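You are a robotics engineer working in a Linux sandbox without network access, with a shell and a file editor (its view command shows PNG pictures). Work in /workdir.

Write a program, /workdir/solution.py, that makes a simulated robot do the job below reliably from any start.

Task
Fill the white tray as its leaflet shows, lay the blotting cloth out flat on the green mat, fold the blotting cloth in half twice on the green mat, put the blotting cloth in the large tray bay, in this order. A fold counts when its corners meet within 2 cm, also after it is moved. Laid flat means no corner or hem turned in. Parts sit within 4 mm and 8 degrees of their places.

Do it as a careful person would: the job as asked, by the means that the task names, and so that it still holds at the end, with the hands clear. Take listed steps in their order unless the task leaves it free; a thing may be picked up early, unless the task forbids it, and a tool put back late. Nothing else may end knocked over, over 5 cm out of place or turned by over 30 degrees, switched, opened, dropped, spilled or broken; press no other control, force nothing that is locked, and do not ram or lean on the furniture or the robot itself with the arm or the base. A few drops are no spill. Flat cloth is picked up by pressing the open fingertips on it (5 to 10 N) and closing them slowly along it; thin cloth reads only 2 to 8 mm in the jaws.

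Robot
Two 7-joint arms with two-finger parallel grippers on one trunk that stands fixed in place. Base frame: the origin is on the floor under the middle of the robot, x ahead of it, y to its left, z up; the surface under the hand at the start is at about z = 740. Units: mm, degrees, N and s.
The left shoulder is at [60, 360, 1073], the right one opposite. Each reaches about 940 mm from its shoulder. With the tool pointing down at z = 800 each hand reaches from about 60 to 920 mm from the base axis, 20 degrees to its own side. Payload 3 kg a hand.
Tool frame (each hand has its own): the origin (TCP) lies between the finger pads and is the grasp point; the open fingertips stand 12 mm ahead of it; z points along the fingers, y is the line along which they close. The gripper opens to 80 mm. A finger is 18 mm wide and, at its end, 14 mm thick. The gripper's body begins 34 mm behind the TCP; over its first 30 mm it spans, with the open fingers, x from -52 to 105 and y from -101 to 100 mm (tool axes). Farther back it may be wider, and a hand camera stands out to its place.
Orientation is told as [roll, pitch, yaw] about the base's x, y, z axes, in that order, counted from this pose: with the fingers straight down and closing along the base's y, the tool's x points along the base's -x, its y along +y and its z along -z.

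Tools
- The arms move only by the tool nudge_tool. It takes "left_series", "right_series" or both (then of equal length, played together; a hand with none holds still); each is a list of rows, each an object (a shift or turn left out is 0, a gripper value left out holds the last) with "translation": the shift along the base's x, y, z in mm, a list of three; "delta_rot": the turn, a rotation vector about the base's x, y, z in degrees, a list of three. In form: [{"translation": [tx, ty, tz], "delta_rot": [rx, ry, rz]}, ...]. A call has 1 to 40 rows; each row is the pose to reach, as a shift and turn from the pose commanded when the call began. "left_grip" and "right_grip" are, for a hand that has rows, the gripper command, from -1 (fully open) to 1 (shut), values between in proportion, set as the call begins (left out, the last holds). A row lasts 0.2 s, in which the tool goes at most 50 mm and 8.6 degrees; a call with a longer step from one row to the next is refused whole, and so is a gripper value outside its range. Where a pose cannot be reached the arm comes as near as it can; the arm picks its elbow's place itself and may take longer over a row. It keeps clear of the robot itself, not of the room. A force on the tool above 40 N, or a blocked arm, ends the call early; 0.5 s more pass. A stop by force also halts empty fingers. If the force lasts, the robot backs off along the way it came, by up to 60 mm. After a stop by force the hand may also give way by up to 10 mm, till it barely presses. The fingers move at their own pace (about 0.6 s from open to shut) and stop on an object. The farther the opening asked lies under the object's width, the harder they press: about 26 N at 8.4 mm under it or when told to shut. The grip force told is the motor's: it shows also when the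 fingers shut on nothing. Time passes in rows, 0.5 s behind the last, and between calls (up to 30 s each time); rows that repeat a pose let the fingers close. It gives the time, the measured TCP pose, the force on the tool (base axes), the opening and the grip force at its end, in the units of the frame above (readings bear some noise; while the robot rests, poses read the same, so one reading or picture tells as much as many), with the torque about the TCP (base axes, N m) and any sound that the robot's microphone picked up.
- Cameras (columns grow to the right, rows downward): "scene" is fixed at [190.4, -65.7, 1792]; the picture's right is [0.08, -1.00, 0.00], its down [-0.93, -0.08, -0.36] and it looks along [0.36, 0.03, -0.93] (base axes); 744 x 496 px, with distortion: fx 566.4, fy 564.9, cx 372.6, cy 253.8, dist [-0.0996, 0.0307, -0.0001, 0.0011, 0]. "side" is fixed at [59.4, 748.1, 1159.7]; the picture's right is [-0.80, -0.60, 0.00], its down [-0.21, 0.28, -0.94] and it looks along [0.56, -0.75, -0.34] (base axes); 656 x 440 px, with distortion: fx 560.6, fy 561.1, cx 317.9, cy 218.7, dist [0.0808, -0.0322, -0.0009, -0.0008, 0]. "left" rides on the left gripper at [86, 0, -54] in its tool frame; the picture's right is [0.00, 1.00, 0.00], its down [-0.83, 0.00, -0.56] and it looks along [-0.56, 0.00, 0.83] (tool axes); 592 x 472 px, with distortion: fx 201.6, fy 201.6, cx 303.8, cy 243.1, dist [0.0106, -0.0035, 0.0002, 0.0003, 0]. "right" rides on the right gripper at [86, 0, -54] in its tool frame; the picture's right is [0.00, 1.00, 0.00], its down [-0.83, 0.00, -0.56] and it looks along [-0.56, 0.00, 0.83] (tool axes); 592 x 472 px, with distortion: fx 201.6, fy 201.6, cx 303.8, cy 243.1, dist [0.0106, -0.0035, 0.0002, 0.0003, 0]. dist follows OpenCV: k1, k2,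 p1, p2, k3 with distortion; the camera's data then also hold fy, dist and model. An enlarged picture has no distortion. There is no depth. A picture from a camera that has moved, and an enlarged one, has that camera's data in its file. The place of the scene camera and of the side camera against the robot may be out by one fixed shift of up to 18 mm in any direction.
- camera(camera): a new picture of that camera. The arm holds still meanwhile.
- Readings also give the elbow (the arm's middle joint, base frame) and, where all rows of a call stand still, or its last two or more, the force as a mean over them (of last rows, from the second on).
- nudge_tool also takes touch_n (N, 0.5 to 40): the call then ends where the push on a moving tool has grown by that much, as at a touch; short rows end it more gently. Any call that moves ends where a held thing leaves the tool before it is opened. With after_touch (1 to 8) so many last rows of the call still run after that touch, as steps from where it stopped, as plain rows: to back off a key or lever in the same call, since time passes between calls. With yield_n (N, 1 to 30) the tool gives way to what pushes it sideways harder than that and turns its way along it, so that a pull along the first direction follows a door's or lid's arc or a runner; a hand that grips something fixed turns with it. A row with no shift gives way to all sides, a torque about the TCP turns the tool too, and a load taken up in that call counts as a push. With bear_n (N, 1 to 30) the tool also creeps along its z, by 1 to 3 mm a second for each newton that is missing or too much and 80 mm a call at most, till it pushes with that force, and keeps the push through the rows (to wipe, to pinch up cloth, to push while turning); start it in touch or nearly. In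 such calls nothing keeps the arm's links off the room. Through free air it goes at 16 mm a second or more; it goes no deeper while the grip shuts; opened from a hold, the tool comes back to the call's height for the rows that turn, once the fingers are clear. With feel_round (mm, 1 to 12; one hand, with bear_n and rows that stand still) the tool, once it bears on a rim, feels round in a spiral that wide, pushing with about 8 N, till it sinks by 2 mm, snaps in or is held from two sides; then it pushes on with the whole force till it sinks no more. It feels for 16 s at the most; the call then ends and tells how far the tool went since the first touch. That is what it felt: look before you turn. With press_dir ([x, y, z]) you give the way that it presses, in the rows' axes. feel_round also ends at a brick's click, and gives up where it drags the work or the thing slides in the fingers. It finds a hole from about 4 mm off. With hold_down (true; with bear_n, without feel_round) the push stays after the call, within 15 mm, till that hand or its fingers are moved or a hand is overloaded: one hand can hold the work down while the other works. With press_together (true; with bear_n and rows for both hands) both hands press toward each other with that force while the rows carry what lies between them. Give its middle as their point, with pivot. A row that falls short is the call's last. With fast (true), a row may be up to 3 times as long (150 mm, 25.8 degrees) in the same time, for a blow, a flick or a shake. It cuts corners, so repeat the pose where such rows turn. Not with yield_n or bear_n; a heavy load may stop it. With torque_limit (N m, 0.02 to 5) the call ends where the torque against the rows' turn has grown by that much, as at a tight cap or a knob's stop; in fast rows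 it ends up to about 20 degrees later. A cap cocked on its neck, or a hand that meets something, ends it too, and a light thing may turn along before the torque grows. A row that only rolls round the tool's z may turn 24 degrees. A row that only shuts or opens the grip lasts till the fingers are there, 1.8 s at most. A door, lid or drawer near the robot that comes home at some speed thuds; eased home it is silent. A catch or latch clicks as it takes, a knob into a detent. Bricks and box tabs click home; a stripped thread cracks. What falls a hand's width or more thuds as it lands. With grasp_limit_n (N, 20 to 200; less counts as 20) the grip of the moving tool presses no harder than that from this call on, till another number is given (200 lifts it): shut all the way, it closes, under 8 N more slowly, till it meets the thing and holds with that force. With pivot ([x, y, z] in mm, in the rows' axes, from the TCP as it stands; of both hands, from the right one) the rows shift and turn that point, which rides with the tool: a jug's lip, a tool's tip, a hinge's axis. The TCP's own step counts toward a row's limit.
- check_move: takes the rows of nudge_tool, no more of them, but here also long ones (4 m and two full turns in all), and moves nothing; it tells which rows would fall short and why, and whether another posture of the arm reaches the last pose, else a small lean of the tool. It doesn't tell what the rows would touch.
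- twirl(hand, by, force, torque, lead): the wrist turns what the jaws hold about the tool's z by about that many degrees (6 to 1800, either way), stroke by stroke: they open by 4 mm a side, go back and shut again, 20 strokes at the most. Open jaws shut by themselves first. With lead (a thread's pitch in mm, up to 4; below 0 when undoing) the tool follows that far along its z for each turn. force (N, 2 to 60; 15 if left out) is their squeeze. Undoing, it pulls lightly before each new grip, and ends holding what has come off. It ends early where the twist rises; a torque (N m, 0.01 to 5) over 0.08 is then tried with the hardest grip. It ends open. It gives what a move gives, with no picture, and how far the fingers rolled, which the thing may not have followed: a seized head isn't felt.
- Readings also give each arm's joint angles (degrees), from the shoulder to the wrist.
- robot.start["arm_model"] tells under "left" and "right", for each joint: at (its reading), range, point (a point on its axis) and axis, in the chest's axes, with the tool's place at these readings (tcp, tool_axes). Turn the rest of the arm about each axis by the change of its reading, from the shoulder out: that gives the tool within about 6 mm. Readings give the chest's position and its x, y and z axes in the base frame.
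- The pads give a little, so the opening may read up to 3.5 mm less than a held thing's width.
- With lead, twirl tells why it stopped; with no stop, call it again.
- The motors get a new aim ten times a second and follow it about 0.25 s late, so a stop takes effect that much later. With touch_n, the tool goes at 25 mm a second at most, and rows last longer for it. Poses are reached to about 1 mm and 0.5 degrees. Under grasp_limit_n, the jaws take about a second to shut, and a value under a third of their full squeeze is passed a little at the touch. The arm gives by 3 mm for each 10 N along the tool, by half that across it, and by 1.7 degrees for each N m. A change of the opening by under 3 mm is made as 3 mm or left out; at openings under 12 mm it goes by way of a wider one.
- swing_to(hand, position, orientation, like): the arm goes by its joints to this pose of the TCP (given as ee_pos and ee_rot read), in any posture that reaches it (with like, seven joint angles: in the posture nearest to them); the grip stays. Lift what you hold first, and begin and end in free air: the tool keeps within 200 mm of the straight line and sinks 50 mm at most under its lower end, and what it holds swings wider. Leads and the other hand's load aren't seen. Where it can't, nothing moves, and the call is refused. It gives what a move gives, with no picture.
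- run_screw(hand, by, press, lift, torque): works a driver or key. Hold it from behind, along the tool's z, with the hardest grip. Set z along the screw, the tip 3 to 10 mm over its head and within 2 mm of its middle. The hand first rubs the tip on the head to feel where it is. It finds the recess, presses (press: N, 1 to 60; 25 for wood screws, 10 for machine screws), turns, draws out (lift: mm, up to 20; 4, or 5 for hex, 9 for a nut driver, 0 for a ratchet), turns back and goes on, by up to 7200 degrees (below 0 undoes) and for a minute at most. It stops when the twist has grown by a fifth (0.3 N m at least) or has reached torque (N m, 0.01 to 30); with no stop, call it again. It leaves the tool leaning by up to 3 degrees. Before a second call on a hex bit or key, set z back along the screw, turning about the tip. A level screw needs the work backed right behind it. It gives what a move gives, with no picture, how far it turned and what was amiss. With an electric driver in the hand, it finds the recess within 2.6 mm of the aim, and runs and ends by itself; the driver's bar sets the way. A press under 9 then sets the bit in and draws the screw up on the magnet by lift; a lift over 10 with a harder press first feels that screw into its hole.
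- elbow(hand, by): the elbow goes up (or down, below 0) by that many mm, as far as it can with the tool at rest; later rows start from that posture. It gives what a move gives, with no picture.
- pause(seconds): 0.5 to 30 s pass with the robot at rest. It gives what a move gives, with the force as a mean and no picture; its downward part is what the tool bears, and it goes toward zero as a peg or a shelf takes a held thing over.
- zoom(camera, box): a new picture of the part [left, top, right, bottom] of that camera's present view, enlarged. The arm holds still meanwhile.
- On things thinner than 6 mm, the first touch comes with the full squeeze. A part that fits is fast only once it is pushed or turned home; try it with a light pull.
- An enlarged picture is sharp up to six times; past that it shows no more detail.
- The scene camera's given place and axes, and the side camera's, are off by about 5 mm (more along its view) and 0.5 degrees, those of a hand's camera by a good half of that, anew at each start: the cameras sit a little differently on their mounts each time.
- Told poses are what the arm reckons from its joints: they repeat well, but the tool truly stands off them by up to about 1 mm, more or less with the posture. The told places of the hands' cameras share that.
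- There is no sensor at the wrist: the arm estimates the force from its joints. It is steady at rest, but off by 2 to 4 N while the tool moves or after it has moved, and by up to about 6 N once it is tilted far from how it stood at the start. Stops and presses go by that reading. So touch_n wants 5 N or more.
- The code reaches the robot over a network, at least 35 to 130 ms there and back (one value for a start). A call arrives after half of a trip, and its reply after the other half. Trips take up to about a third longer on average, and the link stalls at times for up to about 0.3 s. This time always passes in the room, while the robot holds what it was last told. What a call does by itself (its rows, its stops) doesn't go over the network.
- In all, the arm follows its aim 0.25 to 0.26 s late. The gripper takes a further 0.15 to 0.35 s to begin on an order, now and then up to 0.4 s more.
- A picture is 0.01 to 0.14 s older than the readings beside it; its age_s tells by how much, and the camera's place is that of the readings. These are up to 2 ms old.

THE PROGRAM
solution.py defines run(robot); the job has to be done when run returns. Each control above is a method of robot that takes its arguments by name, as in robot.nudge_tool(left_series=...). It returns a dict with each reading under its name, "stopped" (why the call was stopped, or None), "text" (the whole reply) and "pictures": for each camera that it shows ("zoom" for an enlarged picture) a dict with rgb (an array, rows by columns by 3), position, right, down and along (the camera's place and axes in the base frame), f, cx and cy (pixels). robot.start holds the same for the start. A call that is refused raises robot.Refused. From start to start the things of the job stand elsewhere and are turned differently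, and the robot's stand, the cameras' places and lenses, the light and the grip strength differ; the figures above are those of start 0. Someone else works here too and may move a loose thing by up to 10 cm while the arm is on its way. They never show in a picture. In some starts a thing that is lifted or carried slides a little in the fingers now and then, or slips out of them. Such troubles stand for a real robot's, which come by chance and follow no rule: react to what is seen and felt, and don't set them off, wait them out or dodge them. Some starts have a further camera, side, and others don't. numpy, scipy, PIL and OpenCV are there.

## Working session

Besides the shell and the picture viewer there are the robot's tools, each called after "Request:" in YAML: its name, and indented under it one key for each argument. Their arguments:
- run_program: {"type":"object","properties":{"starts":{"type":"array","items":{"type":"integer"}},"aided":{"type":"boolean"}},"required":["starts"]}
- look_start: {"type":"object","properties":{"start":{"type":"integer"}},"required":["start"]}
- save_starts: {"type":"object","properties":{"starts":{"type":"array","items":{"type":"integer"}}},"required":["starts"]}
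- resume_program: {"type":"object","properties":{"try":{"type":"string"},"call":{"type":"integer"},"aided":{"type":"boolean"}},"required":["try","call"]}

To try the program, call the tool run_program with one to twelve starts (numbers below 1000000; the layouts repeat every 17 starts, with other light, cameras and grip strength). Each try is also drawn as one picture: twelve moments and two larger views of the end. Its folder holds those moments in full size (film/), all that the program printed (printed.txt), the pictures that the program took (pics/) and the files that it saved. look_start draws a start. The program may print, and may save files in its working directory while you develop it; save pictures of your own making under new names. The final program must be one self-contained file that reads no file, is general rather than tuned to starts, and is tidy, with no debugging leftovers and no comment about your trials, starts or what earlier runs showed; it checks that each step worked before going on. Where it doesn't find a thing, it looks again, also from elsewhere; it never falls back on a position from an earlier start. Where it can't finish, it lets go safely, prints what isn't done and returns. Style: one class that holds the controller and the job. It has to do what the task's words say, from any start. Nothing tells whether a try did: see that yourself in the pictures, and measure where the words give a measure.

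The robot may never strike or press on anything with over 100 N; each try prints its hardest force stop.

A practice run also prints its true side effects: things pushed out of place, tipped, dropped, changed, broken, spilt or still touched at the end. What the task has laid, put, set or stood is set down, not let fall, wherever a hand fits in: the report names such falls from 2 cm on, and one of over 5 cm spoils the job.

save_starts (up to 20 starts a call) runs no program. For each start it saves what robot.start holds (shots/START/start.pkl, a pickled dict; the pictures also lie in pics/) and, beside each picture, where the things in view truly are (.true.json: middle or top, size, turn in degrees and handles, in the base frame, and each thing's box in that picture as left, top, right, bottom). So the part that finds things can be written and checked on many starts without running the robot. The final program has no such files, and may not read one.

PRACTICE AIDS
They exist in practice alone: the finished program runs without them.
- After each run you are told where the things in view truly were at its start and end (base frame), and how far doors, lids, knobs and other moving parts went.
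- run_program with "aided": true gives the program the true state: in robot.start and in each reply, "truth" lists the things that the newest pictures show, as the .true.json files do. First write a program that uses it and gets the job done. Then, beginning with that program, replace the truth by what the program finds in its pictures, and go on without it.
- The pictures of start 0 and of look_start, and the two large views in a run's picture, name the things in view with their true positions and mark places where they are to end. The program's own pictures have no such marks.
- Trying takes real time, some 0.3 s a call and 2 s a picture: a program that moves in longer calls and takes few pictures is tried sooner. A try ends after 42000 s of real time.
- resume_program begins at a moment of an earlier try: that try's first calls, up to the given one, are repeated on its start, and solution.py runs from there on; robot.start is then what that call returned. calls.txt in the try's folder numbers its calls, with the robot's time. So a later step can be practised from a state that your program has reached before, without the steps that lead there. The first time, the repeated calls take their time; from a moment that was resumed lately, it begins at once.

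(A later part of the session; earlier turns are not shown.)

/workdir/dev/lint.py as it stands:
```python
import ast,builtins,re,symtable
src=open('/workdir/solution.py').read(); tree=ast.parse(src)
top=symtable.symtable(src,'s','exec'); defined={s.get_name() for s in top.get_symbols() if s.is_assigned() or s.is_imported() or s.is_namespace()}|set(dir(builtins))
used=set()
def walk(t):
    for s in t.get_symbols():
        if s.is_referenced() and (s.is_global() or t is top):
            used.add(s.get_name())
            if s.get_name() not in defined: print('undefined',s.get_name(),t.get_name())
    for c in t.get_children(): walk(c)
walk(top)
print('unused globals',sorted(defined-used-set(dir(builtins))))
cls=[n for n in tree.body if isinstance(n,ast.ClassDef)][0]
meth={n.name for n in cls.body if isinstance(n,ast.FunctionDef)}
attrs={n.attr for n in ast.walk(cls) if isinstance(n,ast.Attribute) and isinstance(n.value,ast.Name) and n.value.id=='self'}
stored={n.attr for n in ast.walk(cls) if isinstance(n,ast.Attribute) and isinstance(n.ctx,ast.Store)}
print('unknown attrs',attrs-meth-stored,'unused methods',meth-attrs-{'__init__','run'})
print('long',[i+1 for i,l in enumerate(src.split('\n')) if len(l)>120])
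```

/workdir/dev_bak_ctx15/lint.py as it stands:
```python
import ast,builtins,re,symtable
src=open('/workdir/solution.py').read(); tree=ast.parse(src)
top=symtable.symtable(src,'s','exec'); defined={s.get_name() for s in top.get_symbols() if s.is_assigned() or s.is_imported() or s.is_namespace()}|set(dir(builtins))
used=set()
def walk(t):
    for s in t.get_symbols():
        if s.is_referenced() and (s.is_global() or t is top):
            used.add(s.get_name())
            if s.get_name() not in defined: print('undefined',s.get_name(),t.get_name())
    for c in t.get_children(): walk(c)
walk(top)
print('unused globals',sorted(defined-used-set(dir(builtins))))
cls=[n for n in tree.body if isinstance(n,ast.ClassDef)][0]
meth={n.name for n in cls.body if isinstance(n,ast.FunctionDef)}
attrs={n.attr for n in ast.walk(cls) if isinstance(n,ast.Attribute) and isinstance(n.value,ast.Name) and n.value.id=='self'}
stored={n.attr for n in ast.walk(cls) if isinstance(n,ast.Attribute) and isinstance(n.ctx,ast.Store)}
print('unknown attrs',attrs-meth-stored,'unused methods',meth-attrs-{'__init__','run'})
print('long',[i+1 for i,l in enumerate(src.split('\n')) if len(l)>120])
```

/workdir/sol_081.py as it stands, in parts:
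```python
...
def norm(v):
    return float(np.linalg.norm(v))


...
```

Request:
run_program:
  starts: [114,115,116,117,118,119,120,121,122,123,124,125]

```text
start 114: the program ran to its end; ended at 436 s after 235 calls; force stops 0; side effects: none; picture: runs/081_start114/film.png
truly, at the start (base frame, mm): build-up tray middle [508.0, 62.0, 752.0], turned 163.0 degrees; welled mixing plate middle [711.0, 270.0, 747.0], turned 176.0 degrees; rinsing cup middle [763.0, 403.0, 765.0], turned -57.0 degrees; build-up brush middle [771.0, 117.0, 763.0], turned -108.0 degrees; blotting cloth middle [500.0, 361.0, 743.0], its own corners [[359.0, 408.0, 741.0], [371.0, 277.0, 741.0], [625.0, 253.0, 741.0], [578.0, 286.0, 752.0]], 60% lying open; green mat top [555.0, -205.0, 740.0], turned -90.0 degrees; large tray bay top [492.0, 10.0, 744.0], turned 163.0 degrees; premolar section middle [800.0, -53.0, 762.0], turned -90.0 degrees; premolar die middle [800.0, -94.0, 760.0], turned -90.0 degrees; incisor section middle [801.0, -136.0, 763.0], turned -90.0 degrees; molar die middle [800.0, -178.0, 760.0], turned -90.0 degrees; double molar section middle [845.0, -52.0, 762.0], turned -90.0 degrees; wooden brush rest middle [775.0, 129.0, 752.0], turned -108.0 degrees; canine die middle [845.0, -94.0, 760.0], turned -90.0 degrees; single molar section middle [845.0, -136.0, 762.0], turned -90.0 degrees; die rack middle [845.0, -115.0, 753.0], turned -90.0 degrees
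truly, at the end (base frame, mm): build-up tray middle [508.0, 81.0, 752.0], turned 173.0 degrees; welled mixing plate middle [559.0, 160.0, 751.0], turned 173.0 degrees; rinsing cup middle [461.0, 172.0, 769.0], turned -64.0 degrees; build-up brush middle [525.0, 214.0, 763.0], turned 173.0 degrees; blotting cloth middle [506.0, 29.0, 747.0], its own corners [[430.0, -32.0, 745.0], [433.0, -30.0, 745.0], [438.0, -29.0, 748.0], [435.0, -29.0, 747.0]], 26% lying open; green mat top [555.0, -205.0, 740.0], turned -90.0 degrees; large tray bay top [501.0, 27.0, 744.0], turned 173.0 degrees; wooden brush rest middle [774.0, 129.0, 752.0], turned -109.0 degrees
truly, parts that move: door lever turns from 0 (shut) to 40 (open) degrees: -0 at the start, -0 to -0 on the way, -0 at the end
Done: the tray is filled and the folded cloth lies in its large bay.

start 115: the program ran to its end; ended at 655 s after 351 calls; force stops 0; side effects: none; picture: runs/081_start115/film.png
truly, at the start (base frame, mm): build-up tray middle [472.0, 48.0, 752.0], turned 28.0 degrees; welled mixing plate middle [705.0, 303.0, 747.0], turned -78.0 degrees; rinsing cup middle [669.0, 415.0, 765.0], turned -75.0 degrees; build-up brush middle [733.0, 176.0, 744.0], turned 84.0 degrees; blotting cloth middle [481.0, 355.0, 742.0], its own corners [[337.0, 399.0, 741.0], [354.0, 270.0, 741.0], [610.0, 251.0, 741.0], [562.0, 282.0, 752.0]], 60% lying open; green mat top [505.0, -205.0, 740.0], turned -90.0 degrees; large tray bay top [447.0, 95.0, 744.0], turned 28.0 degrees; premolar section middle [750.0, -52.0, 762.0], turned -90.0 degrees; premolar die middle [750.0, -94.0, 760.0], turned -90.0 degrees; incisor section middle [751.0, -136.0, 763.0], turned -90.0 degrees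; double molar section middle [795.0, -52.0, 762.0], turned -90.0 degrees; canine die middle [795.0, -94.0, 760.0], turned -90.0 degrees; molar die middle [750.0, -178.0, 760.0], turned -90.0 degrees; single molar section middle [795.0, -136.0, 762.0], turned -90.0 degrees; die rack middle [795.0, -115.0, 753.0], turned -90.0 degrees; wooden brush rest middle [695.0, 127.0, 752.0], turned -90.0 degrees
truly, at the end (base frame, mm): build-up tray middle [474.0, 73.0, 752.0], turned 8.0 degrees; welled mixing plate middle [447.0, -17.0, 751.0], turned -171.0 degrees; rinsing cup middle [544.0, -2.0, 769.0], turned -81.0 degrees; build-up brush middle [494.0, -60.0, 763.0], turned 8.0 degrees; blotting cloth middle [458.0, 130.0, 748.0], its own corners [[417.0, 46.0, 745.0], [415.0, 50.0, 745.0], [413.0, 52.0, 752.0], [411.0, 52.0, 747.0]], 27% lying open; green mat top [505.0, -205.0, 740.0], turned -90.0 degrees; large tray bay top [466.0, 126.0, 744.0], turned 8.0 degrees; wooden brush rest middle [690.0, 124.0, 752.0], turned -85.0 degrees; premolar section middle [750.0, -52.0, 762.0], turned -90.0 degrees; premolar die middle [750.0, -94.0, 760.0], turned -90.0 degrees; incisor section middle [751.0, -136.0, 763.0], turned -90.0 degrees; double molar section middle [795.0, -52.0, 762.0], turned -90.0 degrees; molar die middle [750.0, -178.0, 760.0], turned -90.0 degrees; canine die middle [795.0, -94.0, 760.0], turned -90.0 degrees; single molar section middle [795.0, -136.0, 762.0], turned -90.0 degrees; die rack middle [795.0, -115.0, 753.0], turned -90.0 degrees
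Trying again: something lies in the way to the brush.
Trying again: something lies in the way to the brush.
Trying again: something lies in the way to the brush.
Trying again: something lies in the way to the brush.
Done: the tray is filled and the folded cloth lies in its large bay.

start 116: the program ran to its end; ended at 471 s after 234 calls; force stops 1, the hardest at 40 N; side effects: none; picture: runs/081_start116/film.png
truly, at the start (base frame, mm): build-up tray middle [515.0, -18.0, 752.0], turned -90.0 degrees; welled mixing plate middle [719.0, 164.0, 747.0], turned -109.0 degrees; rinsing cup middle [754.0, 265.0, 765.0], turned 149.0 degrees; build-up brush middle [743.0, -4.0, 763.0], turned -84.0 degrees; blotting cloth middle [537.0, 209.0, 743.0], its own corners [[391.0, 241.0, 741.0], [417.0, 114.0, 741.0], [672.0, 116.0, 741.0], [624.0, 144.0, 752.0]], 60% lying open; green mat top [555.0, -355.0, 740.0], turned -90.0 degrees; large tray bay top [569.0, -18.0, 744.0], turned -90.0 degrees; premolar section middle [800.0, -203.0, 762.0], turned -90.0 degrees; premolar die middle [800.0, -244.0, 760.0], turned -90.0 degrees; incisor section middle [801.0, -286.0, 763.0], turned -90.0 degrees; wooden brush rest middle [742.0, 8.0, 752.0], turned -84.0 degrees; molar die middle [800.0, -328.0, 760.0], turned -90.0 degrees; double molar section middle [845.0, -202.0, 762.0], turned -90.0 degrees; canine die middle [845.0, -244.0, 760.0], turned -90.0 degrees; single molar section middle [845.0, -286.0, 762.0], turned -90.0 degrees; die rack middle [845.0, -265.0, 753.0], turned -90.0 degrees
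truly, at the end (base frame, mm): build-up tray middle [514.0, -17.0, 752.0], turned -90.0 degrees; welled mixing plate middle [431.0, 23.0, 751.0], turned -90.0 degrees; rinsing cup middle [430.0, -75.0, 769.0], turned 148.0 degrees; build-up brush middle [380.0, -17.0, 763.0], turned -90.0 degrees; blotting cloth middle [568.0, -13.0, 747.0], its own corners [[499.0, -85.0, 747.0], [502.0, -75.0, 745.0], [507.0, -76.0, 753.0], [507.0, -79.0, 749.0]], 27% lying open; green mat top [555.0, -355.0, 740.0], turned -90.0 degrees; large tray bay top [568.0, -18.0, 744.0], turned -90.0 degrees; wooden brush rest middle [740.0, 8.0, 752.0], turned -85.0 degrees
truly, parts that move: door lever turns from 0 (shut) to 40 (open) degrees: -0 at the start, -0 to -0 on the way, -0 at the end
Done: the tray is filled and the folded cloth lies in its large bay.

start 117: the program ran to its end; ended at 571 s after 295 calls; force stops 0; side effects: none; picture: runs/081_start117/film.png
truly, at the start (base frame, mm): build-up tray middle [574.0, -115.0, 752.0], turned 2.0 degrees; welled mixing plate middle [762.0, 104.0, 753.0], turned 171.0 degrees; rinsing cup middle [727.0, 219.0, 765.0], turned -79.0 degrees; build-up brush middle [784.0, 53.0, 745.0], turned 76.0 degrees; blotting cloth middle [504.0, 161.0, 743.0], its own corners [[360.0, 203.0, 741.0], [377.0, 74.0, 741.0], [633.0, 59.0, 741.0], [585.0, 89.0, 753.0]], 60% lying open; green mat top [555.0, -405.0, 740.0], turned -90.0 degrees; large tray bay top [572.0, -61.0, 744.0], turned 2.0 degrees; premolar section middle [800.0, -253.0, 762.0], turned -90.0 degrees; wooden brush rest middle [739.0, -86.0, 752.0], turned -95.0 degrees; premolar die middle [800.0, -294.0, 760.0], turned -90.0 degrees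; incisor section middle [801.0, -336.0, 763.0], turned -90.0 degrees; double molar section middle [845.0, -252.0, 762.0], turned -90.0 degrees; molar die middle [800.0, -378.0, 760.0], turned -90.0 degrees; canine die middle [845.0, -294.0, 760.0], turned -90.0 degrees; single molar section middle [845.0, -336.0, 762.0], turned -90.0 degrees; die rack middle [845.0, -315.0, 753.0], turned -90.0 degrees
truly, at the end (base frame, mm): build-up tray middle [575.0, -118.0, 752.0], turned 3.0 degrees; welled mixing plate middle [539.0, -204.0, 751.0], turned -177.0 degrees; rinsing cup middle [637.0, -198.0, 769.0], turned -74.0 degrees; build-up brush middle [581.0, -252.0, 763.0], turned 3.0 degrees; blotting cloth middle [578.0, -64.0, 747.0], its own corners [[513.0, -138.0, 747.0], [516.0, -134.0, 745.0], [519.0, -125.0, 751.0], [517.0, -131.0, 751.0]], 27% lying open; green mat top [555.0, -405.0, 740.0], turned -90.0 degrees; large tray bay top [572.0, -64.0, 744.0], turned 3.0 degrees; wooden brush rest middle [739.0, -86.0, 752.0], turned -95.0 degrees; premolar section middle [800.0, -253.0, 762.0], turned -90.0 degrees; premolar die middle [800.0, -294.0, 760.0], turned -90.0 degrees; incisor section middle [801.0, -336.0, 763.0], turned -90.0 degrees; double molar section middle [845.0, -252.0, 762.0], turned -90.0 degrees; canine die middle [845.0, -294.0, 760.0], turned -90.0 degrees; molar die middle [800.0, -378.0, 760.0], turned -90.0 degrees; single molar section middle [845.0, -336.0, 762.0], turned -90.0 degrees; die rack middle [845.0, -315.0, 753.0], turned -90.0 degrees
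Trying again: the cup has been moved.
Done: the tray is filled and the folded cloth lies in its large bay.

start 118: the program ran to its end; ended at 426 s after 227 calls; force stops 0; side effects: none; picture: runs/081_start118/film.png
truly, at the start (base frame, mm): build-up tray middle [527.0, 12.0, 752.0], turned 91.0 degrees; welled mixing plate middle [750.0, 255.0, 747.0], turned 7.0 degrees; rinsing cup middle [780.0, 422.0, 765.0], turned 87.0 degrees; build-up brush middle [783.0, 64.0, 744.0], turned 66.0 degrees; blotting cloth middle [536.0, 361.0, 742.0], its own corners [[390.0, 400.0, 741.0], [411.0, 271.0, 741.0], [668.0, 263.0, 741.0], [619.0, 292.0, 752.0]], 60% lying open; green mat top [555.0, -205.0, 740.0], turned -90.0 degrees; large tray bay top [473.0, 11.0, 744.0], turned 91.0 degrees; incisor section middle [801.0, -136.0, 763.0], turned -90.0 degrees; molar die middle [800.0, -178.0, 760.0], turned -90.0 degrees; premolar die middle [800.0, -94.0, 760.0], turned -90.0 degrees; premolar section middle [800.0, -53.0, 762.0], turned -90.0 degrees; single molar section middle [845.0, -136.0, 762.0], turned -90.0 degrees; canine section middle [845.0, -178.0, 763.0], turned -90.0 degrees; canine die middle [845.0, -94.0, 760.0], turned -90.0 degrees; double molar section middle [845.0, -52.0, 762.0], turned -90.0 degrees; die rack middle [845.0, -115.0, 753.0], turned -90.0 degrees
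truly, at the end (base frame, mm): build-up tray middle [527.0, 12.0, 752.0], turned 91.0 degrees; welled mixing plate middle [611.0, -27.0, 751.0], turned -90.0 degrees; rinsing cup middle [609.0, 70.0, 769.0], turned 87.0 degrees; build-up brush middle [661.0, 14.0, 763.0], turned 91.0 degrees; blotting cloth middle [469.0, 16.0, 747.0], its own corners [[403.0, -54.0, 748.0], [404.0, -49.0, 745.0], [404.0, -45.0, 751.0], [403.0, -48.0, 748.0]], 26% lying open; green mat top [555.0, -205.0, 740.0], turned -90.0 degrees; large tray bay top [473.0, 11.0, 744.0], turned 91.0 degrees; wooden brush rest middle [764.0, 128.0, 752.0], turned -97.0 degrees; premolar section middle [800.0, -53.0, 762.0], turned -90.0 degrees; premolar die middle [800.0, -94.0, 760.0], turned -90.0 degrees; double molar section middle [845.0, -52.0, 762.0], turned -90.0 degrees; incisor section middle [801.0, -136.0, 763.0], turned -90.0 degrees; canine die middle [845.0, -94.0, 760.0], turned -90.0 degrees; molar die middle [800.0, -178.0, 760.0], turned -90.0 degrees; die rack middle [845.0, -115.0, 753.0], turned -90.0 degrees; single molar section middle [845.0, -136.0, 762.0], turned -90.0 degrees
truly, parts that move: door lever turns from 0 (shut) to 40 (open) degrees: -0 at the start, -0 to -0 on the way, -0 at the end
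Done: the tray is filled and the folded cloth lies in its large bay.

start 119: the program ran to its end; ended at 486 s after 259 calls; force stops 0; side effects: none; picture: runs/081_start119/film.png
truly, at the start (base frame, mm): build-up tray middle [523.0, 42.0, 752.0], turned 110.0 degrees; welled mixing plate middle [729.0, 245.0, 747.0], turned 1.0 degrees; rinsing cup middle [709.0, 353.0, 765.0], turned -118.0 degrees; build-up brush middle [740.0, 14.0, 763.0], turned -89.0 degrees; blotting cloth middle [522.0, 296.0, 742.0], its own corners [[376.0, 333.0, 741.0], [398.0, 206.0, 741.0], [655.0, 198.0, 741.0], [606.0, 227.0, 752.0]], 59% lying open; green mat top [555.0, -255.0, 740.0], turned -90.0 degrees; large tray bay top [472.0, 24.0, 744.0], turned 110.0 degrees; wooden brush rest middle [739.0, 27.0, 752.0], turned -89.0 degrees; premolar section middle [800.0, -103.0, 762.0], turned -90.0 degrees; premolar die middle [800.0, -144.0, 760.0], turned -90.0 degrees; incisor section middle [801.0, -186.0, 763.0], turned -90.0 degrees; molar die middle [800.0, -228.0, 760.0], turned -90.0 degrees; double molar section middle [845.0, -102.0, 762.0], turned -90.0 degrees; canine die middle [845.0, -144.0, 760.0], turned -90.0 degrees
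truly, at the end (base frame, mm): build-up tray middle [524.0, 29.0, 752.0], turned 109.0 degrees; welled mixing plate middle [616.0, 20.0, 751.0], turned -71.0 degrees; rinsing cup middle [584.0, 112.0, 769.0], turned -114.0 degrees; build-up brush middle [650.0, 73.0, 763.0], turned 109.0 degrees; blotting cloth middle [481.0, 11.0, 747.0], its own corners [[435.0, -75.0, 745.0], [436.0, -71.0, 745.0], [440.0, -67.0, 751.0], [438.0, -70.0, 747.0]], 27% lying open; green mat top [555.0, -255.0, 740.0], turned -90.0 degrees; large tray bay top [473.0, 11.0, 744.0], turned 109.0 degrees; wooden brush rest middle [739.0, 27.0, 752.0], turned -89.0 degrees; premolar section middle [800.0, -103.0, 762.0], turned -90.0 degrees; build-up tray leaflet middle [917.0, 183.0, 873.0], turned -95.0 degrees; premolar die middle [800.0, -144.0, 760.0], turned -90.0 degrees; double molar section middle [845.0, -102.0, 762.0], turned -90.0 degrees; incisor section middle [801.0, -186.0, 763.0], turned -90.0 degrees; canine die middle [845.0, -144.0, 760.0], turned -90.0 degrees
Done: the tray is filled and the folded cloth lies in its large bay.

start 120: the program ran to its end; ended at 488 s after 253 calls; force stops 0; side effects: none; picture: runs/081_start120/film.png
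truly, at the start (base frame, mm): build-up tray middle [572.0, -49.0, 752.0], turned -157.0 degrees; welled mixing plate middle [748.0, 207.0, 747.0], turned -87.0 degrees; rinsing cup middle [746.0, 304.0, 765.0], turned 85.0 degrees; build-up brush middle [816.0, 158.0, 744.0], turned 83.0 degrees; blotting cloth middle [567.0, 256.0, 742.0], its own corners [[418.0, 282.0, 741.0], [450.0, 156.0, 741.0], [707.0, 168.0, 741.0], [656.0, 193.0, 752.0]], 60% lying open; green mat top [605.0, -305.0, 740.0], turned -90.0 degrees; large tray bay top [593.0, -99.0, 744.0], turned -157.0 degrees; premolar section middle [850.0, -153.0, 762.0], turned -90.0 degrees; premolar die middle [850.0, -194.0, 760.0], turned -90.0 degrees; incisor section middle [851.0, -236.0, 763.0], turned -90.0 degrees; molar die middle [850.0, -278.0, 760.0], turned -90.0 degrees
truly, at the end (base frame, mm): build-up tray middle [573.0, -25.0, 752.0], turned -177.0 degrees; welled mixing plate middle [608.0, 60.0, 751.0], turned 3.0 degrees; rinsing cup middle [510.0, 56.0, 769.0], turned 87.0 degrees; build-up brush middle [566.0, 109.0, 763.0], turned -177.0 degrees; blotting cloth middle [586.0, -80.0, 747.0], its own corners [[521.0, -155.0, 746.0], [522.0, -145.0, 745.0], [525.0, -142.0, 751.0], [524.0, -148.0, 747.0]], 26% lying open; green mat top [605.0, -305.0, 740.0], turned -90.0 degrees; large tray bay top [576.0, -79.0, 744.0], turned -177.0 degrees; wooden brush rest middle [771.0, 70.0, 752.0], turned -89.0 degrees
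Done: the tray is filled and the folded cloth lies in its large bay.

start 121: the program ran to its end; ended at 513 s after 262 calls; force stops 0; side effects: none; picture: runs/081_start121/film.png
truly, at the start (base frame, mm): build-up tray middle [582.0, -47.0, 752.0], turned 15.0 degrees; welled mixing plate middle [757.0, 234.0, 747.0], turned -91.0 degrees; rinsing cup middle [817.0, 324.0, 765.0], turned -179.0 degrees; build-up brush middle [823.0, 192.0, 744.0], turned -97.0 degrees; blotting cloth middle [572.0, 246.0, 742.0], its own corners [[426.0, 284.0, 741.0], [448.0, 156.0, 741.0], [705.0, 149.0, 741.0], [656.0, 177.0, 752.0]], 59% lying open; green mat top [605.0, -305.0, 740.0], turned -90.0 degrees; large tray bay top [568.0, 5.0, 744.0], turned 15.0 degrees; premolar section middle [850.0, -152.0, 762.0], turned -90.0 degrees; premolar die middle [850.0, -194.0, 760.0], turned -90.0 degrees; incisor section middle [851.0, -236.0, 763.0], turned -90.0 degrees; double molar section middle [895.0, -152.0, 762.0], turned -90.0 degrees; molar die middle [850.0, -278.0, 760.0], turned -90.0 degrees; wooden brush rest middle [795.0, 27.0, 752.0], turned -90.0 degrees; canine die middle [895.0, -194.0, 760.0], turned -90.0 degrees; single molar section middle [895.0, -236.0, 762.0], turned -90.0 degrees; die rack middle [895.0, -215.0, 753.0], turned -90.0 degrees
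truly, at the end (base frame, mm): build-up tray middle [584.0, -31.0, 752.0], turned 1.0 degrees; welled mixing plate middle [544.0, -116.0, 751.0], turned -179.0 degrees; rinsing cup middle [642.0, -114.0, 769.0], turned -169.0 degrees; build-up brush middle [585.0, -165.0, 763.0], turned 1.0 degrees; blotting cloth middle [588.0, 23.0, 747.0], its own corners [[516.0, -40.0, 754.0], [517.0, -40.0, 745.0], [519.0, -24.0, 752.0], [517.0, -38.0, 754.0]], 26% lying open; green mat top [605.0, -305.0, 740.0], turned -90.0 degrees; large tray bay top [583.0, 23.0, 744.0], turned 1.0 degrees; wooden brush rest middle [795.0, 27.0, 752.0], turned -90.0 degrees; premolar section middle [850.0, -152.0, 762.0], turned -90.0 degrees; premolar die middle [850.0, -194.0, 760.0], turned -90.0 degrees; incisor section middle [851.0, -236.0, 763.0], turned -90.0 degrees; molar die middle [850.0, -278.0, 760.0], turned -90.0 degrees; double molar section middle [895.0, -152.0, 762.0], turned -90.0 degrees; canine die middle [895.0, -194.0, 760.0], turned -90.0 degrees; single molar section middle [895.0, -236.0, 762.0], turned -90.0 degrees; die rack middle [895.0, -215.0, 753.0], turned -90.0 degrees
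truly, parts that move: door lever turns from 0 (shut) to 40 (open) degrees: -0 at the start, -0 to -0 on the way, -0 at the end
Done: the tray is filled and the folded cloth lies in its large bay.

start 122: the program ran to its end; ended at 553 s after 287 calls; force stops 1, the hardest at 40 N; side effects: none; picture: runs/081_start122/film.png
truly, at the start (base frame, mm): build-up tray middle [418.0, -139.0, 752.0], turned 174.0 degrees; welled mixing plate middle [666.0, 179.0, 747.0], turned 90.0 degrees; rinsing cup middle [685.0, 291.0, 765.0], turned 95.0 degrees; build-up brush middle [669.0, 133.0, 759.0], turned 117.0 degrees; blotting cloth middle [404.0, 193.0, 743.0], its own corners [[260.0, 232.0, 741.0], [279.0, 105.0, 741.0], [535.0, 93.0, 741.0], [487.0, 123.0, 752.0]], 59% lying open; green mat top [455.0, -355.0, 740.0], turned -90.0 degrees; large tray bay top [413.0, -193.0, 744.0], turned 174.0 degrees; incisor section middle [701.0, -286.0, 763.0], turned -90.0 degrees; premolar die middle [700.0, -244.0, 760.0], turned -90.0 degrees; molar die middle [700.0, -328.0, 760.0], turned -90.0 degrees; premolar section middle [700.0, -203.0, 762.0], turned -90.0 degrees; single molar section middle [745.0, -286.0, 762.0], turned -90.0 degrees; canine die middle [745.0, -244.0, 760.0], turned -90.0 degrees; canine section middle [745.0, -328.0, 763.0], turned -90.0 degrees; double molar section middle [745.0, -202.0, 762.0], turned -90.0 degrees; die rack middle [745.0, -265.0, 753.0], turned -90.0 degrees
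truly, at the end (base frame, mm): build-up tray middle [399.0, -78.0, 752.0], turned -179.0 degrees; welled mixing plate middle [439.0, 6.0, 751.0], turned -179.0 degrees; rinsing cup middle [340.0, 5.0, 769.0], turned 96.0 degrees; build-up brush middle [397.0, 56.0, 763.0], turned -179.0 degrees; blotting cloth middle [401.0, -131.0, 747.0], its own corners [[333.0, -200.0, 747.0], [336.0, -195.0, 745.0], [335.0, -191.0, 751.0], [333.0, -193.0, 747.0]], 27% lying open; green mat top [455.0, -355.0, 740.0], turned -90.0 degrees; large tray bay top [400.0, -132.0, 744.0], turned -179.0 degrees; ball nut middle [535.0, -593.0, 752.0], turned -90.0 degrees; ball nut middle [535.0, -727.0, 752.0], turned -90.0 degrees; wooden brush rest middle [645.0, -23.0, 752.0], turned -90.0 degrees; joint cover middle [602.0, -593.0, 747.0], turned -90.0 degrees; joint cover middle [602.0, -727.0, 747.0], turned -90.0 degrees
truly, parts that move: door lever turns from 0 (shut) to 40 (open) degrees: -0 at the start, -0 to -0 on the way, -0 at the end
Done: the tray is filled and the folded cloth lies in its large bay.

start 123: the program ran to its end; ended at 534 s after 268 calls; force stops 0; side effects: none; picture: runs/081_start123/film.png
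truly, at the start (base frame, mm): build-up tray middle [592.0, 47.0, 752.0], turned -88.0 degrees; welled mixing plate middle [740.0, 251.0, 747.0], turned -92.0 degrees; rinsing cup middle [810.0, 333.0, 765.0], turned -3.0 degrees; build-up brush middle [838.0, 33.0, 763.0], turned -80.0 degrees; blotting cloth middle [566.0, 302.0, 742.0], its own corners [[417.0, 328.0, 741.0], [449.0, 201.0, 741.0], [706.0, 215.0, 741.0], [655.0, 240.0, 752.0]], 59% lying open; green mat top [605.0, -255.0, 740.0], turned -90.0 degrees; large tray bay top [646.0, 49.0, 744.0], turned -88.0 degrees; incisor section middle [851.0, -186.0, 763.0], turned -90.0 degrees; premolar die middle [850.0, -144.0, 760.0], turned -90.0 degrees; premolar section middle [850.0, -102.0, 762.0], turned -90.0 degrees; molar die middle [850.0, -228.0, 760.0], turned -90.0 degrees; single molar section middle [895.0, -186.0, 762.0], turned -90.0 degrees; canine die middle [895.0, -144.0, 760.0], turned -90.0 degrees; canine section middle [895.0, -228.0, 763.0], turned -90.0 degrees; double molar section middle [895.0, -102.0, 762.0], turned -90.0 degrees; die rack middle [895.0, -165.0, 753.0], turned -90.0 degrees
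truly, at the end (base frame, mm): build-up tray middle [593.0, 47.0, 752.0], turned -88.0 degrees; welled mixing plate middle [508.0, 85.0, 751.0], turned -88.0 degrees; rinsing cup middle [511.0, -13.0, 769.0], turned -1.0 degrees; build-up brush middle [459.0, 45.0, 763.0], turned -88.0 degrees; blotting cloth middle [673.0, 45.0, 754.0], its own corners [[594.0, -9.0, 752.0], [674.0, 187.0, 741.0], [598.0, -33.0, 749.0], [595.0, -32.0, 749.0]], 28% lying open; green mat top [605.0, -255.0, 740.0], turned -90.0 degrees; large tray bay top [647.0, 49.0, 744.0], turned -88.0 degrees
Trying again: the hands did not get to the cloth.
Trying again: the hands did not get to the cloth.
Trying again: the hands did not get to the cloth.
Trying again: the hands did not get to the cloth.
Trying again: the hands did not get to the cloth.
Stopped: the cloth did not lie as it should. Not done: lay the cloth out flat, fold it once, fold it a second time, put it in the bay.

start 124: the program ran to its end; ended at 563 s after 307 calls; force stops 0; side effects: none; picture: runs/081_start124/film.png
truly, at the start (base frame, mm): build-up tray middle [523.0, -11.0, 752.0], turned 85.0 degrees; welled mixing plate middle [746.0, 240.0, 747.0], turned -90.0 degrees; rinsing cup middle [715.0, 365.0, 765.0], turned -61.0 degrees; build-up brush middle [758.0, 158.0, 753.0], turned -81.0 degrees; blotting cloth middle [522.0, 296.0, 742.0], its own corners [[376.0, 333.0, 741.0], [398.0, 206.0, 741.0], [655.0, 198.0, 741.0], [606.0, 227.0, 752.0]], 59% lying open; green mat top [555.0, -255.0, 740.0], turned -90.0 degrees; large tray bay top [470.0, -6.0, 744.0], turned 85.0 degrees; incisor section middle [801.0, -186.0, 763.0], turned -90.0 degrees; premolar die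 middle [800.0, -144.0, 760.0], turned -90.0 degrees; premolar section middle [800.0, -103.0, 762.0], turned -90.0 degrees; molar die middle [800.0, -228.0, 760.0], turned -90.0 degrees; build-up tray leaflet middle [894.0, 176.0, 873.0], turned -88.0 degrees; single molar section middle [845.0, -186.0, 762.0], turned -90.0 degrees; canine die middle [845.0, -144.0, 760.0], turned -90.0 degrees; wooden brush rest middle [745.0, 77.0, 752.0], turned -90.0 degrees; canine section middle [845.0, -228.0, 763.0], turned -90.0 degrees
truly, at the end (base frame, mm): build-up tray middle [523.0, -11.0, 752.0], turned 85.0 degrees; welled mixing plate middle [603.0, -58.0, 751.0], turned -95.0 degrees; rinsing cup middle [612.0, 39.0, 769.0], turned -67.0 degrees; build-up brush middle [656.0, -24.0, 763.0], turned 85.0 degrees; blotting cloth middle [475.0, -10.0, 747.0], its own corners [[400.0, -73.0, 745.0], [404.0, -69.0, 745.0], [405.0, -65.0, 751.0], [400.0, -64.0, 747.0]], 26% lying open; green mat top [555.0, -255.0, 740.0], turned -90.0 degrees; large tray bay top [469.0, -6.0, 744.0], turned 85.0 degrees; wooden brush rest middle [745.0, 77.0, 752.0], turned -90.0 degrees; premolar section middle [800.0, -103.0, 762.0], turned -90.0 degrees; premolar die middle [800.0, -144.0, 760.0], turned -90.0 degrees; double molar section middle [845.0, -102.0, 762.0], turned -90.0 degrees; incisor section middle [801.0, -186.0, 763.0], turned -90.0 degrees; build-up tray leaflet middle [900.0, 176.0, 873.0], turned -89.0 degrees; canine die middle [845.0, -144.0, 760.0], turned -90.0 degrees; die rack middle [845.0, -165.0, 753.0], turned -90.0 degrees; molar die middle [800.0, -228.0, 760.0], turned -90.0 degrees
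Trying again: the plate left the fingers.
Trying again: the plate has been moved.
Done: the tray is filled and the folded cloth lies in its large bay.

start 125: the program ran to its end; ended at 577 s after 317 calls; force stops 1, the hardest at 40 N; side effects: none; picture: runs/081_start125/film.png
truly, at the start (base frame, mm): build-up tray middle [590.0, 57.0, 752.0], turned -89.0 degrees; welled mixing plate middle [766.0, 308.0, 747.0], turned 26.0 degrees; rinsing cup middle [797.0, 403.0, 765.0], turned 142.0 degrees; build-up brush middle [841.0, 76.0, 744.0], turned 104.0 degrees; blotting cloth middle [577.0, 355.0, 743.0], its own corners [[433.0, 399.0, 741.0], [448.0, 271.0, 741.0], [705.0, 251.0, 741.0], [657.0, 282.0, 752.0]], 60% lying open; green mat top [605.0, -205.0, 740.0], turned -90.0 degrees; large tray bay top [644.0, 58.0, 744.0], turned -89.0 degrees
truly, at the end (base frame, mm): build-up tray middle [567.0, 53.0, 752.0], turned -90.0 degrees; welled mixing plate middle [484.0, 93.0, 751.0], turned -90.0 degrees; rinsing cup middle [484.0, -5.0, 769.0], turned 142.0 degrees; build-up brush middle [433.0, 50.0, 763.0], turned -90.0 degrees; blotting cloth middle [623.0, 53.0, 747.0], its own corners [[559.0, -16.0, 747.0], [559.0, -14.0, 745.0], [561.0, -10.0, 751.0], [560.0, -13.0, 748.0]], 26% lying open; green mat top [605.0, -205.0, 740.0], turned -90.0 degrees; large tray bay top [621.0, 53.0, 744.0], turned -90.0 degrees; wooden brush rest middle [751.0, 70.0, 752.0], turned -88.0 degrees
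Trying again: the brush has been moved.
Done: the tray is filled and the folded cloth lies in its large bay.
```

```bash
cd /workdir
python3 - <<'E'
import numpy as np
D={114:((508,81,173),(559,160,173),(461,172),(525,214,173)),115:((474,73,8),(447,-17,-171),(544,-2),(494,-60,8)),116:((514,-17,-90),(431,23,-90),(430,-75),(380,-17,-90)),
117:((575,-118,3),(539,-204,-177),(637,-198),(581,-252,3)),118:((527,12,91),(611,-27,-90),(609,70),(661,14,91)),119:((524,29,109),(616,20,-71),(584,112),(650,73,109)),
120:((573,-25,-177),(608,60,3),(510,56),(566,109,-177)),121:((584,-31,1),(544,-116,-179),(642,-114),(585,-165,1)),122:((399,-78,-179),(439,6,-179),(340,5),(397,56,-179)),
123:((593,47,-88),(508,85,-88),(511,-13),(459,45,-88)),124:((523,-11,85),(603,-58,-95),(612,39),(656,-24,85)),125:((567,53,-90),(484,93,-90),(484,-5),(433,50,-90))}
for s,(t,*ps) in D.items():
    a=np.radians(t[2]); R=np.array([[np.cos(a),-np.sin(a)],[np.sin(a),np.cos(a)]])
    print(s,[round(float(np.linalg.norm((np.array(p[:2])-t[:2])@R-q)),1) for p,q in zip(ps,((-40,-84),(58,-84),(0,-134.5)))])
E
for s in 123 122 115; do ls runs/081_start$s/pics/*.png | xargs -n1 basename | sed 's/.png//;s/_zoom/z/;s/_right/R/;s/_left/L/' | tr '\n' ' '; echo; done; head -3 runs/081_start122/calls.txt; grep -n -i -E "stop|force" runs/081_start1{16,22,25}/calls.txt | head
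```

```text
114 [1.2, 0.6, 0.8]
115 [1.6, 0.9, 1.3]
116 [1.0, 0.0, 0.5]
117 [0.5, 0.9, 1.1]
118 [0.8, 1.8, 0.6]
119 [1.5, 1.0, 1.2]
120 [1.1, 0.7, 0.3]
121 [1.5, 1.5, 1.4]
122 [1.6, 0.5, 0.6]
123 [1.0, 0.9, 2.7]
124 [0.3, 0.5, 1.6]
125 [1.0, 1.0, 3.0]
000L 000R 000_scene 000_side 002_scene 004L 007L 009L 013R 016R 018R 020R 023z 024z 025z 027z 028z 029z 032L 035z 036z 037z 038z 039z 040z 041z 042z 045L 047L 055L 066z 067z 068z 069z 071L 074L 081L 097z 098z 099z 100z 103L 105L 107L 110L 117L 126z 127z 128z 129z 132L 134z 135z 136z 137z 141R 142L 171z 172z 175R 176L 186z 188R 223z 225R 236R 258z 262z 263z 264z 265z 266z 274z 275z 276z 277z 278z 283z 284z 285z 286z 287z 293z 294z 295z 296z 297z 304z 305z 306z 307z 308z 
000L 000R 000_scene 000_side 002_scene 004L 007L 009L 013R 016R 018R 021R 024z 025z 026z 028z 029z 030z 033L 036z 037z 038z 039z 042L 054z 055z 056z 057z 059L 062L 064L 068R 083z 084z 085z 086z 088L 091L 098L 107z 108z 109z 110z 113L 115L 122L 137z 138z 139z 140z 143L 147R 150R 152R 159R 168z 169z 170z 171z 173L 176z 177z 178z 179z 182L 191z 192z 193z 194z 196L 199z 200z 201z 202z 206R 207L 235z 236z 240R 241L 250z 252R 286z 289R 299R 321z 322z 323z 324z 325z 327L 
000L 000R 000_scene 000_side 004_scene 006L 009L 011L 015R 018R 020R 023R 025z 026z 027z 029z 030z 031z 034L 037z 038z 039z 040z 043R 053z 054z 055z 056z 058L 061L 069L 079z 080z 081z 082z 084L 086L 094L 109z 110z 111z 112z 114L 117L 119L 122L 129z 130z 131z 132z 134L 137L 139L 141L 146z 147z 148z 149z 151L 153L 155L 158L 163z 164z 165z 166z 169L 171L 173L 175L 181z 182z 183z 184z 186L 188L 191L 193L 199z 200z 201z 202z 204L 206L 208L 210L 217L 226z 227z 228z 229z 231L 235R 237R 242L 248L 255z 256z 257z 258z 261L 264z 265z 266z 267z 270R 271L 298z 304z 305z 309R 310L 318z 321R 354z 357R 367R 389z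 390z 391z 392z 393z 395L 
1 3.1 s nudge_tool
2 3.2 s camera
3 7.0 s nudge_tool
```

```bash
cd /workdir; cmp solution.py sol_081.py && echo same; wc -l solution.py; python3 dev/lint.py; ls; ls tries 2>/dev/null | tail -15
```

```text
same
1609 solution.py
unused globals ['run']
unknown attrs set() unused methods set()
long []
__pycache__
dev
dev_bak_ctx12
dev_bak_ctx13
dev_bak_ctx14
dev_bak_ctx15
pics
runs
shots
sol_081.py
solution.py
start0
summ.py
```

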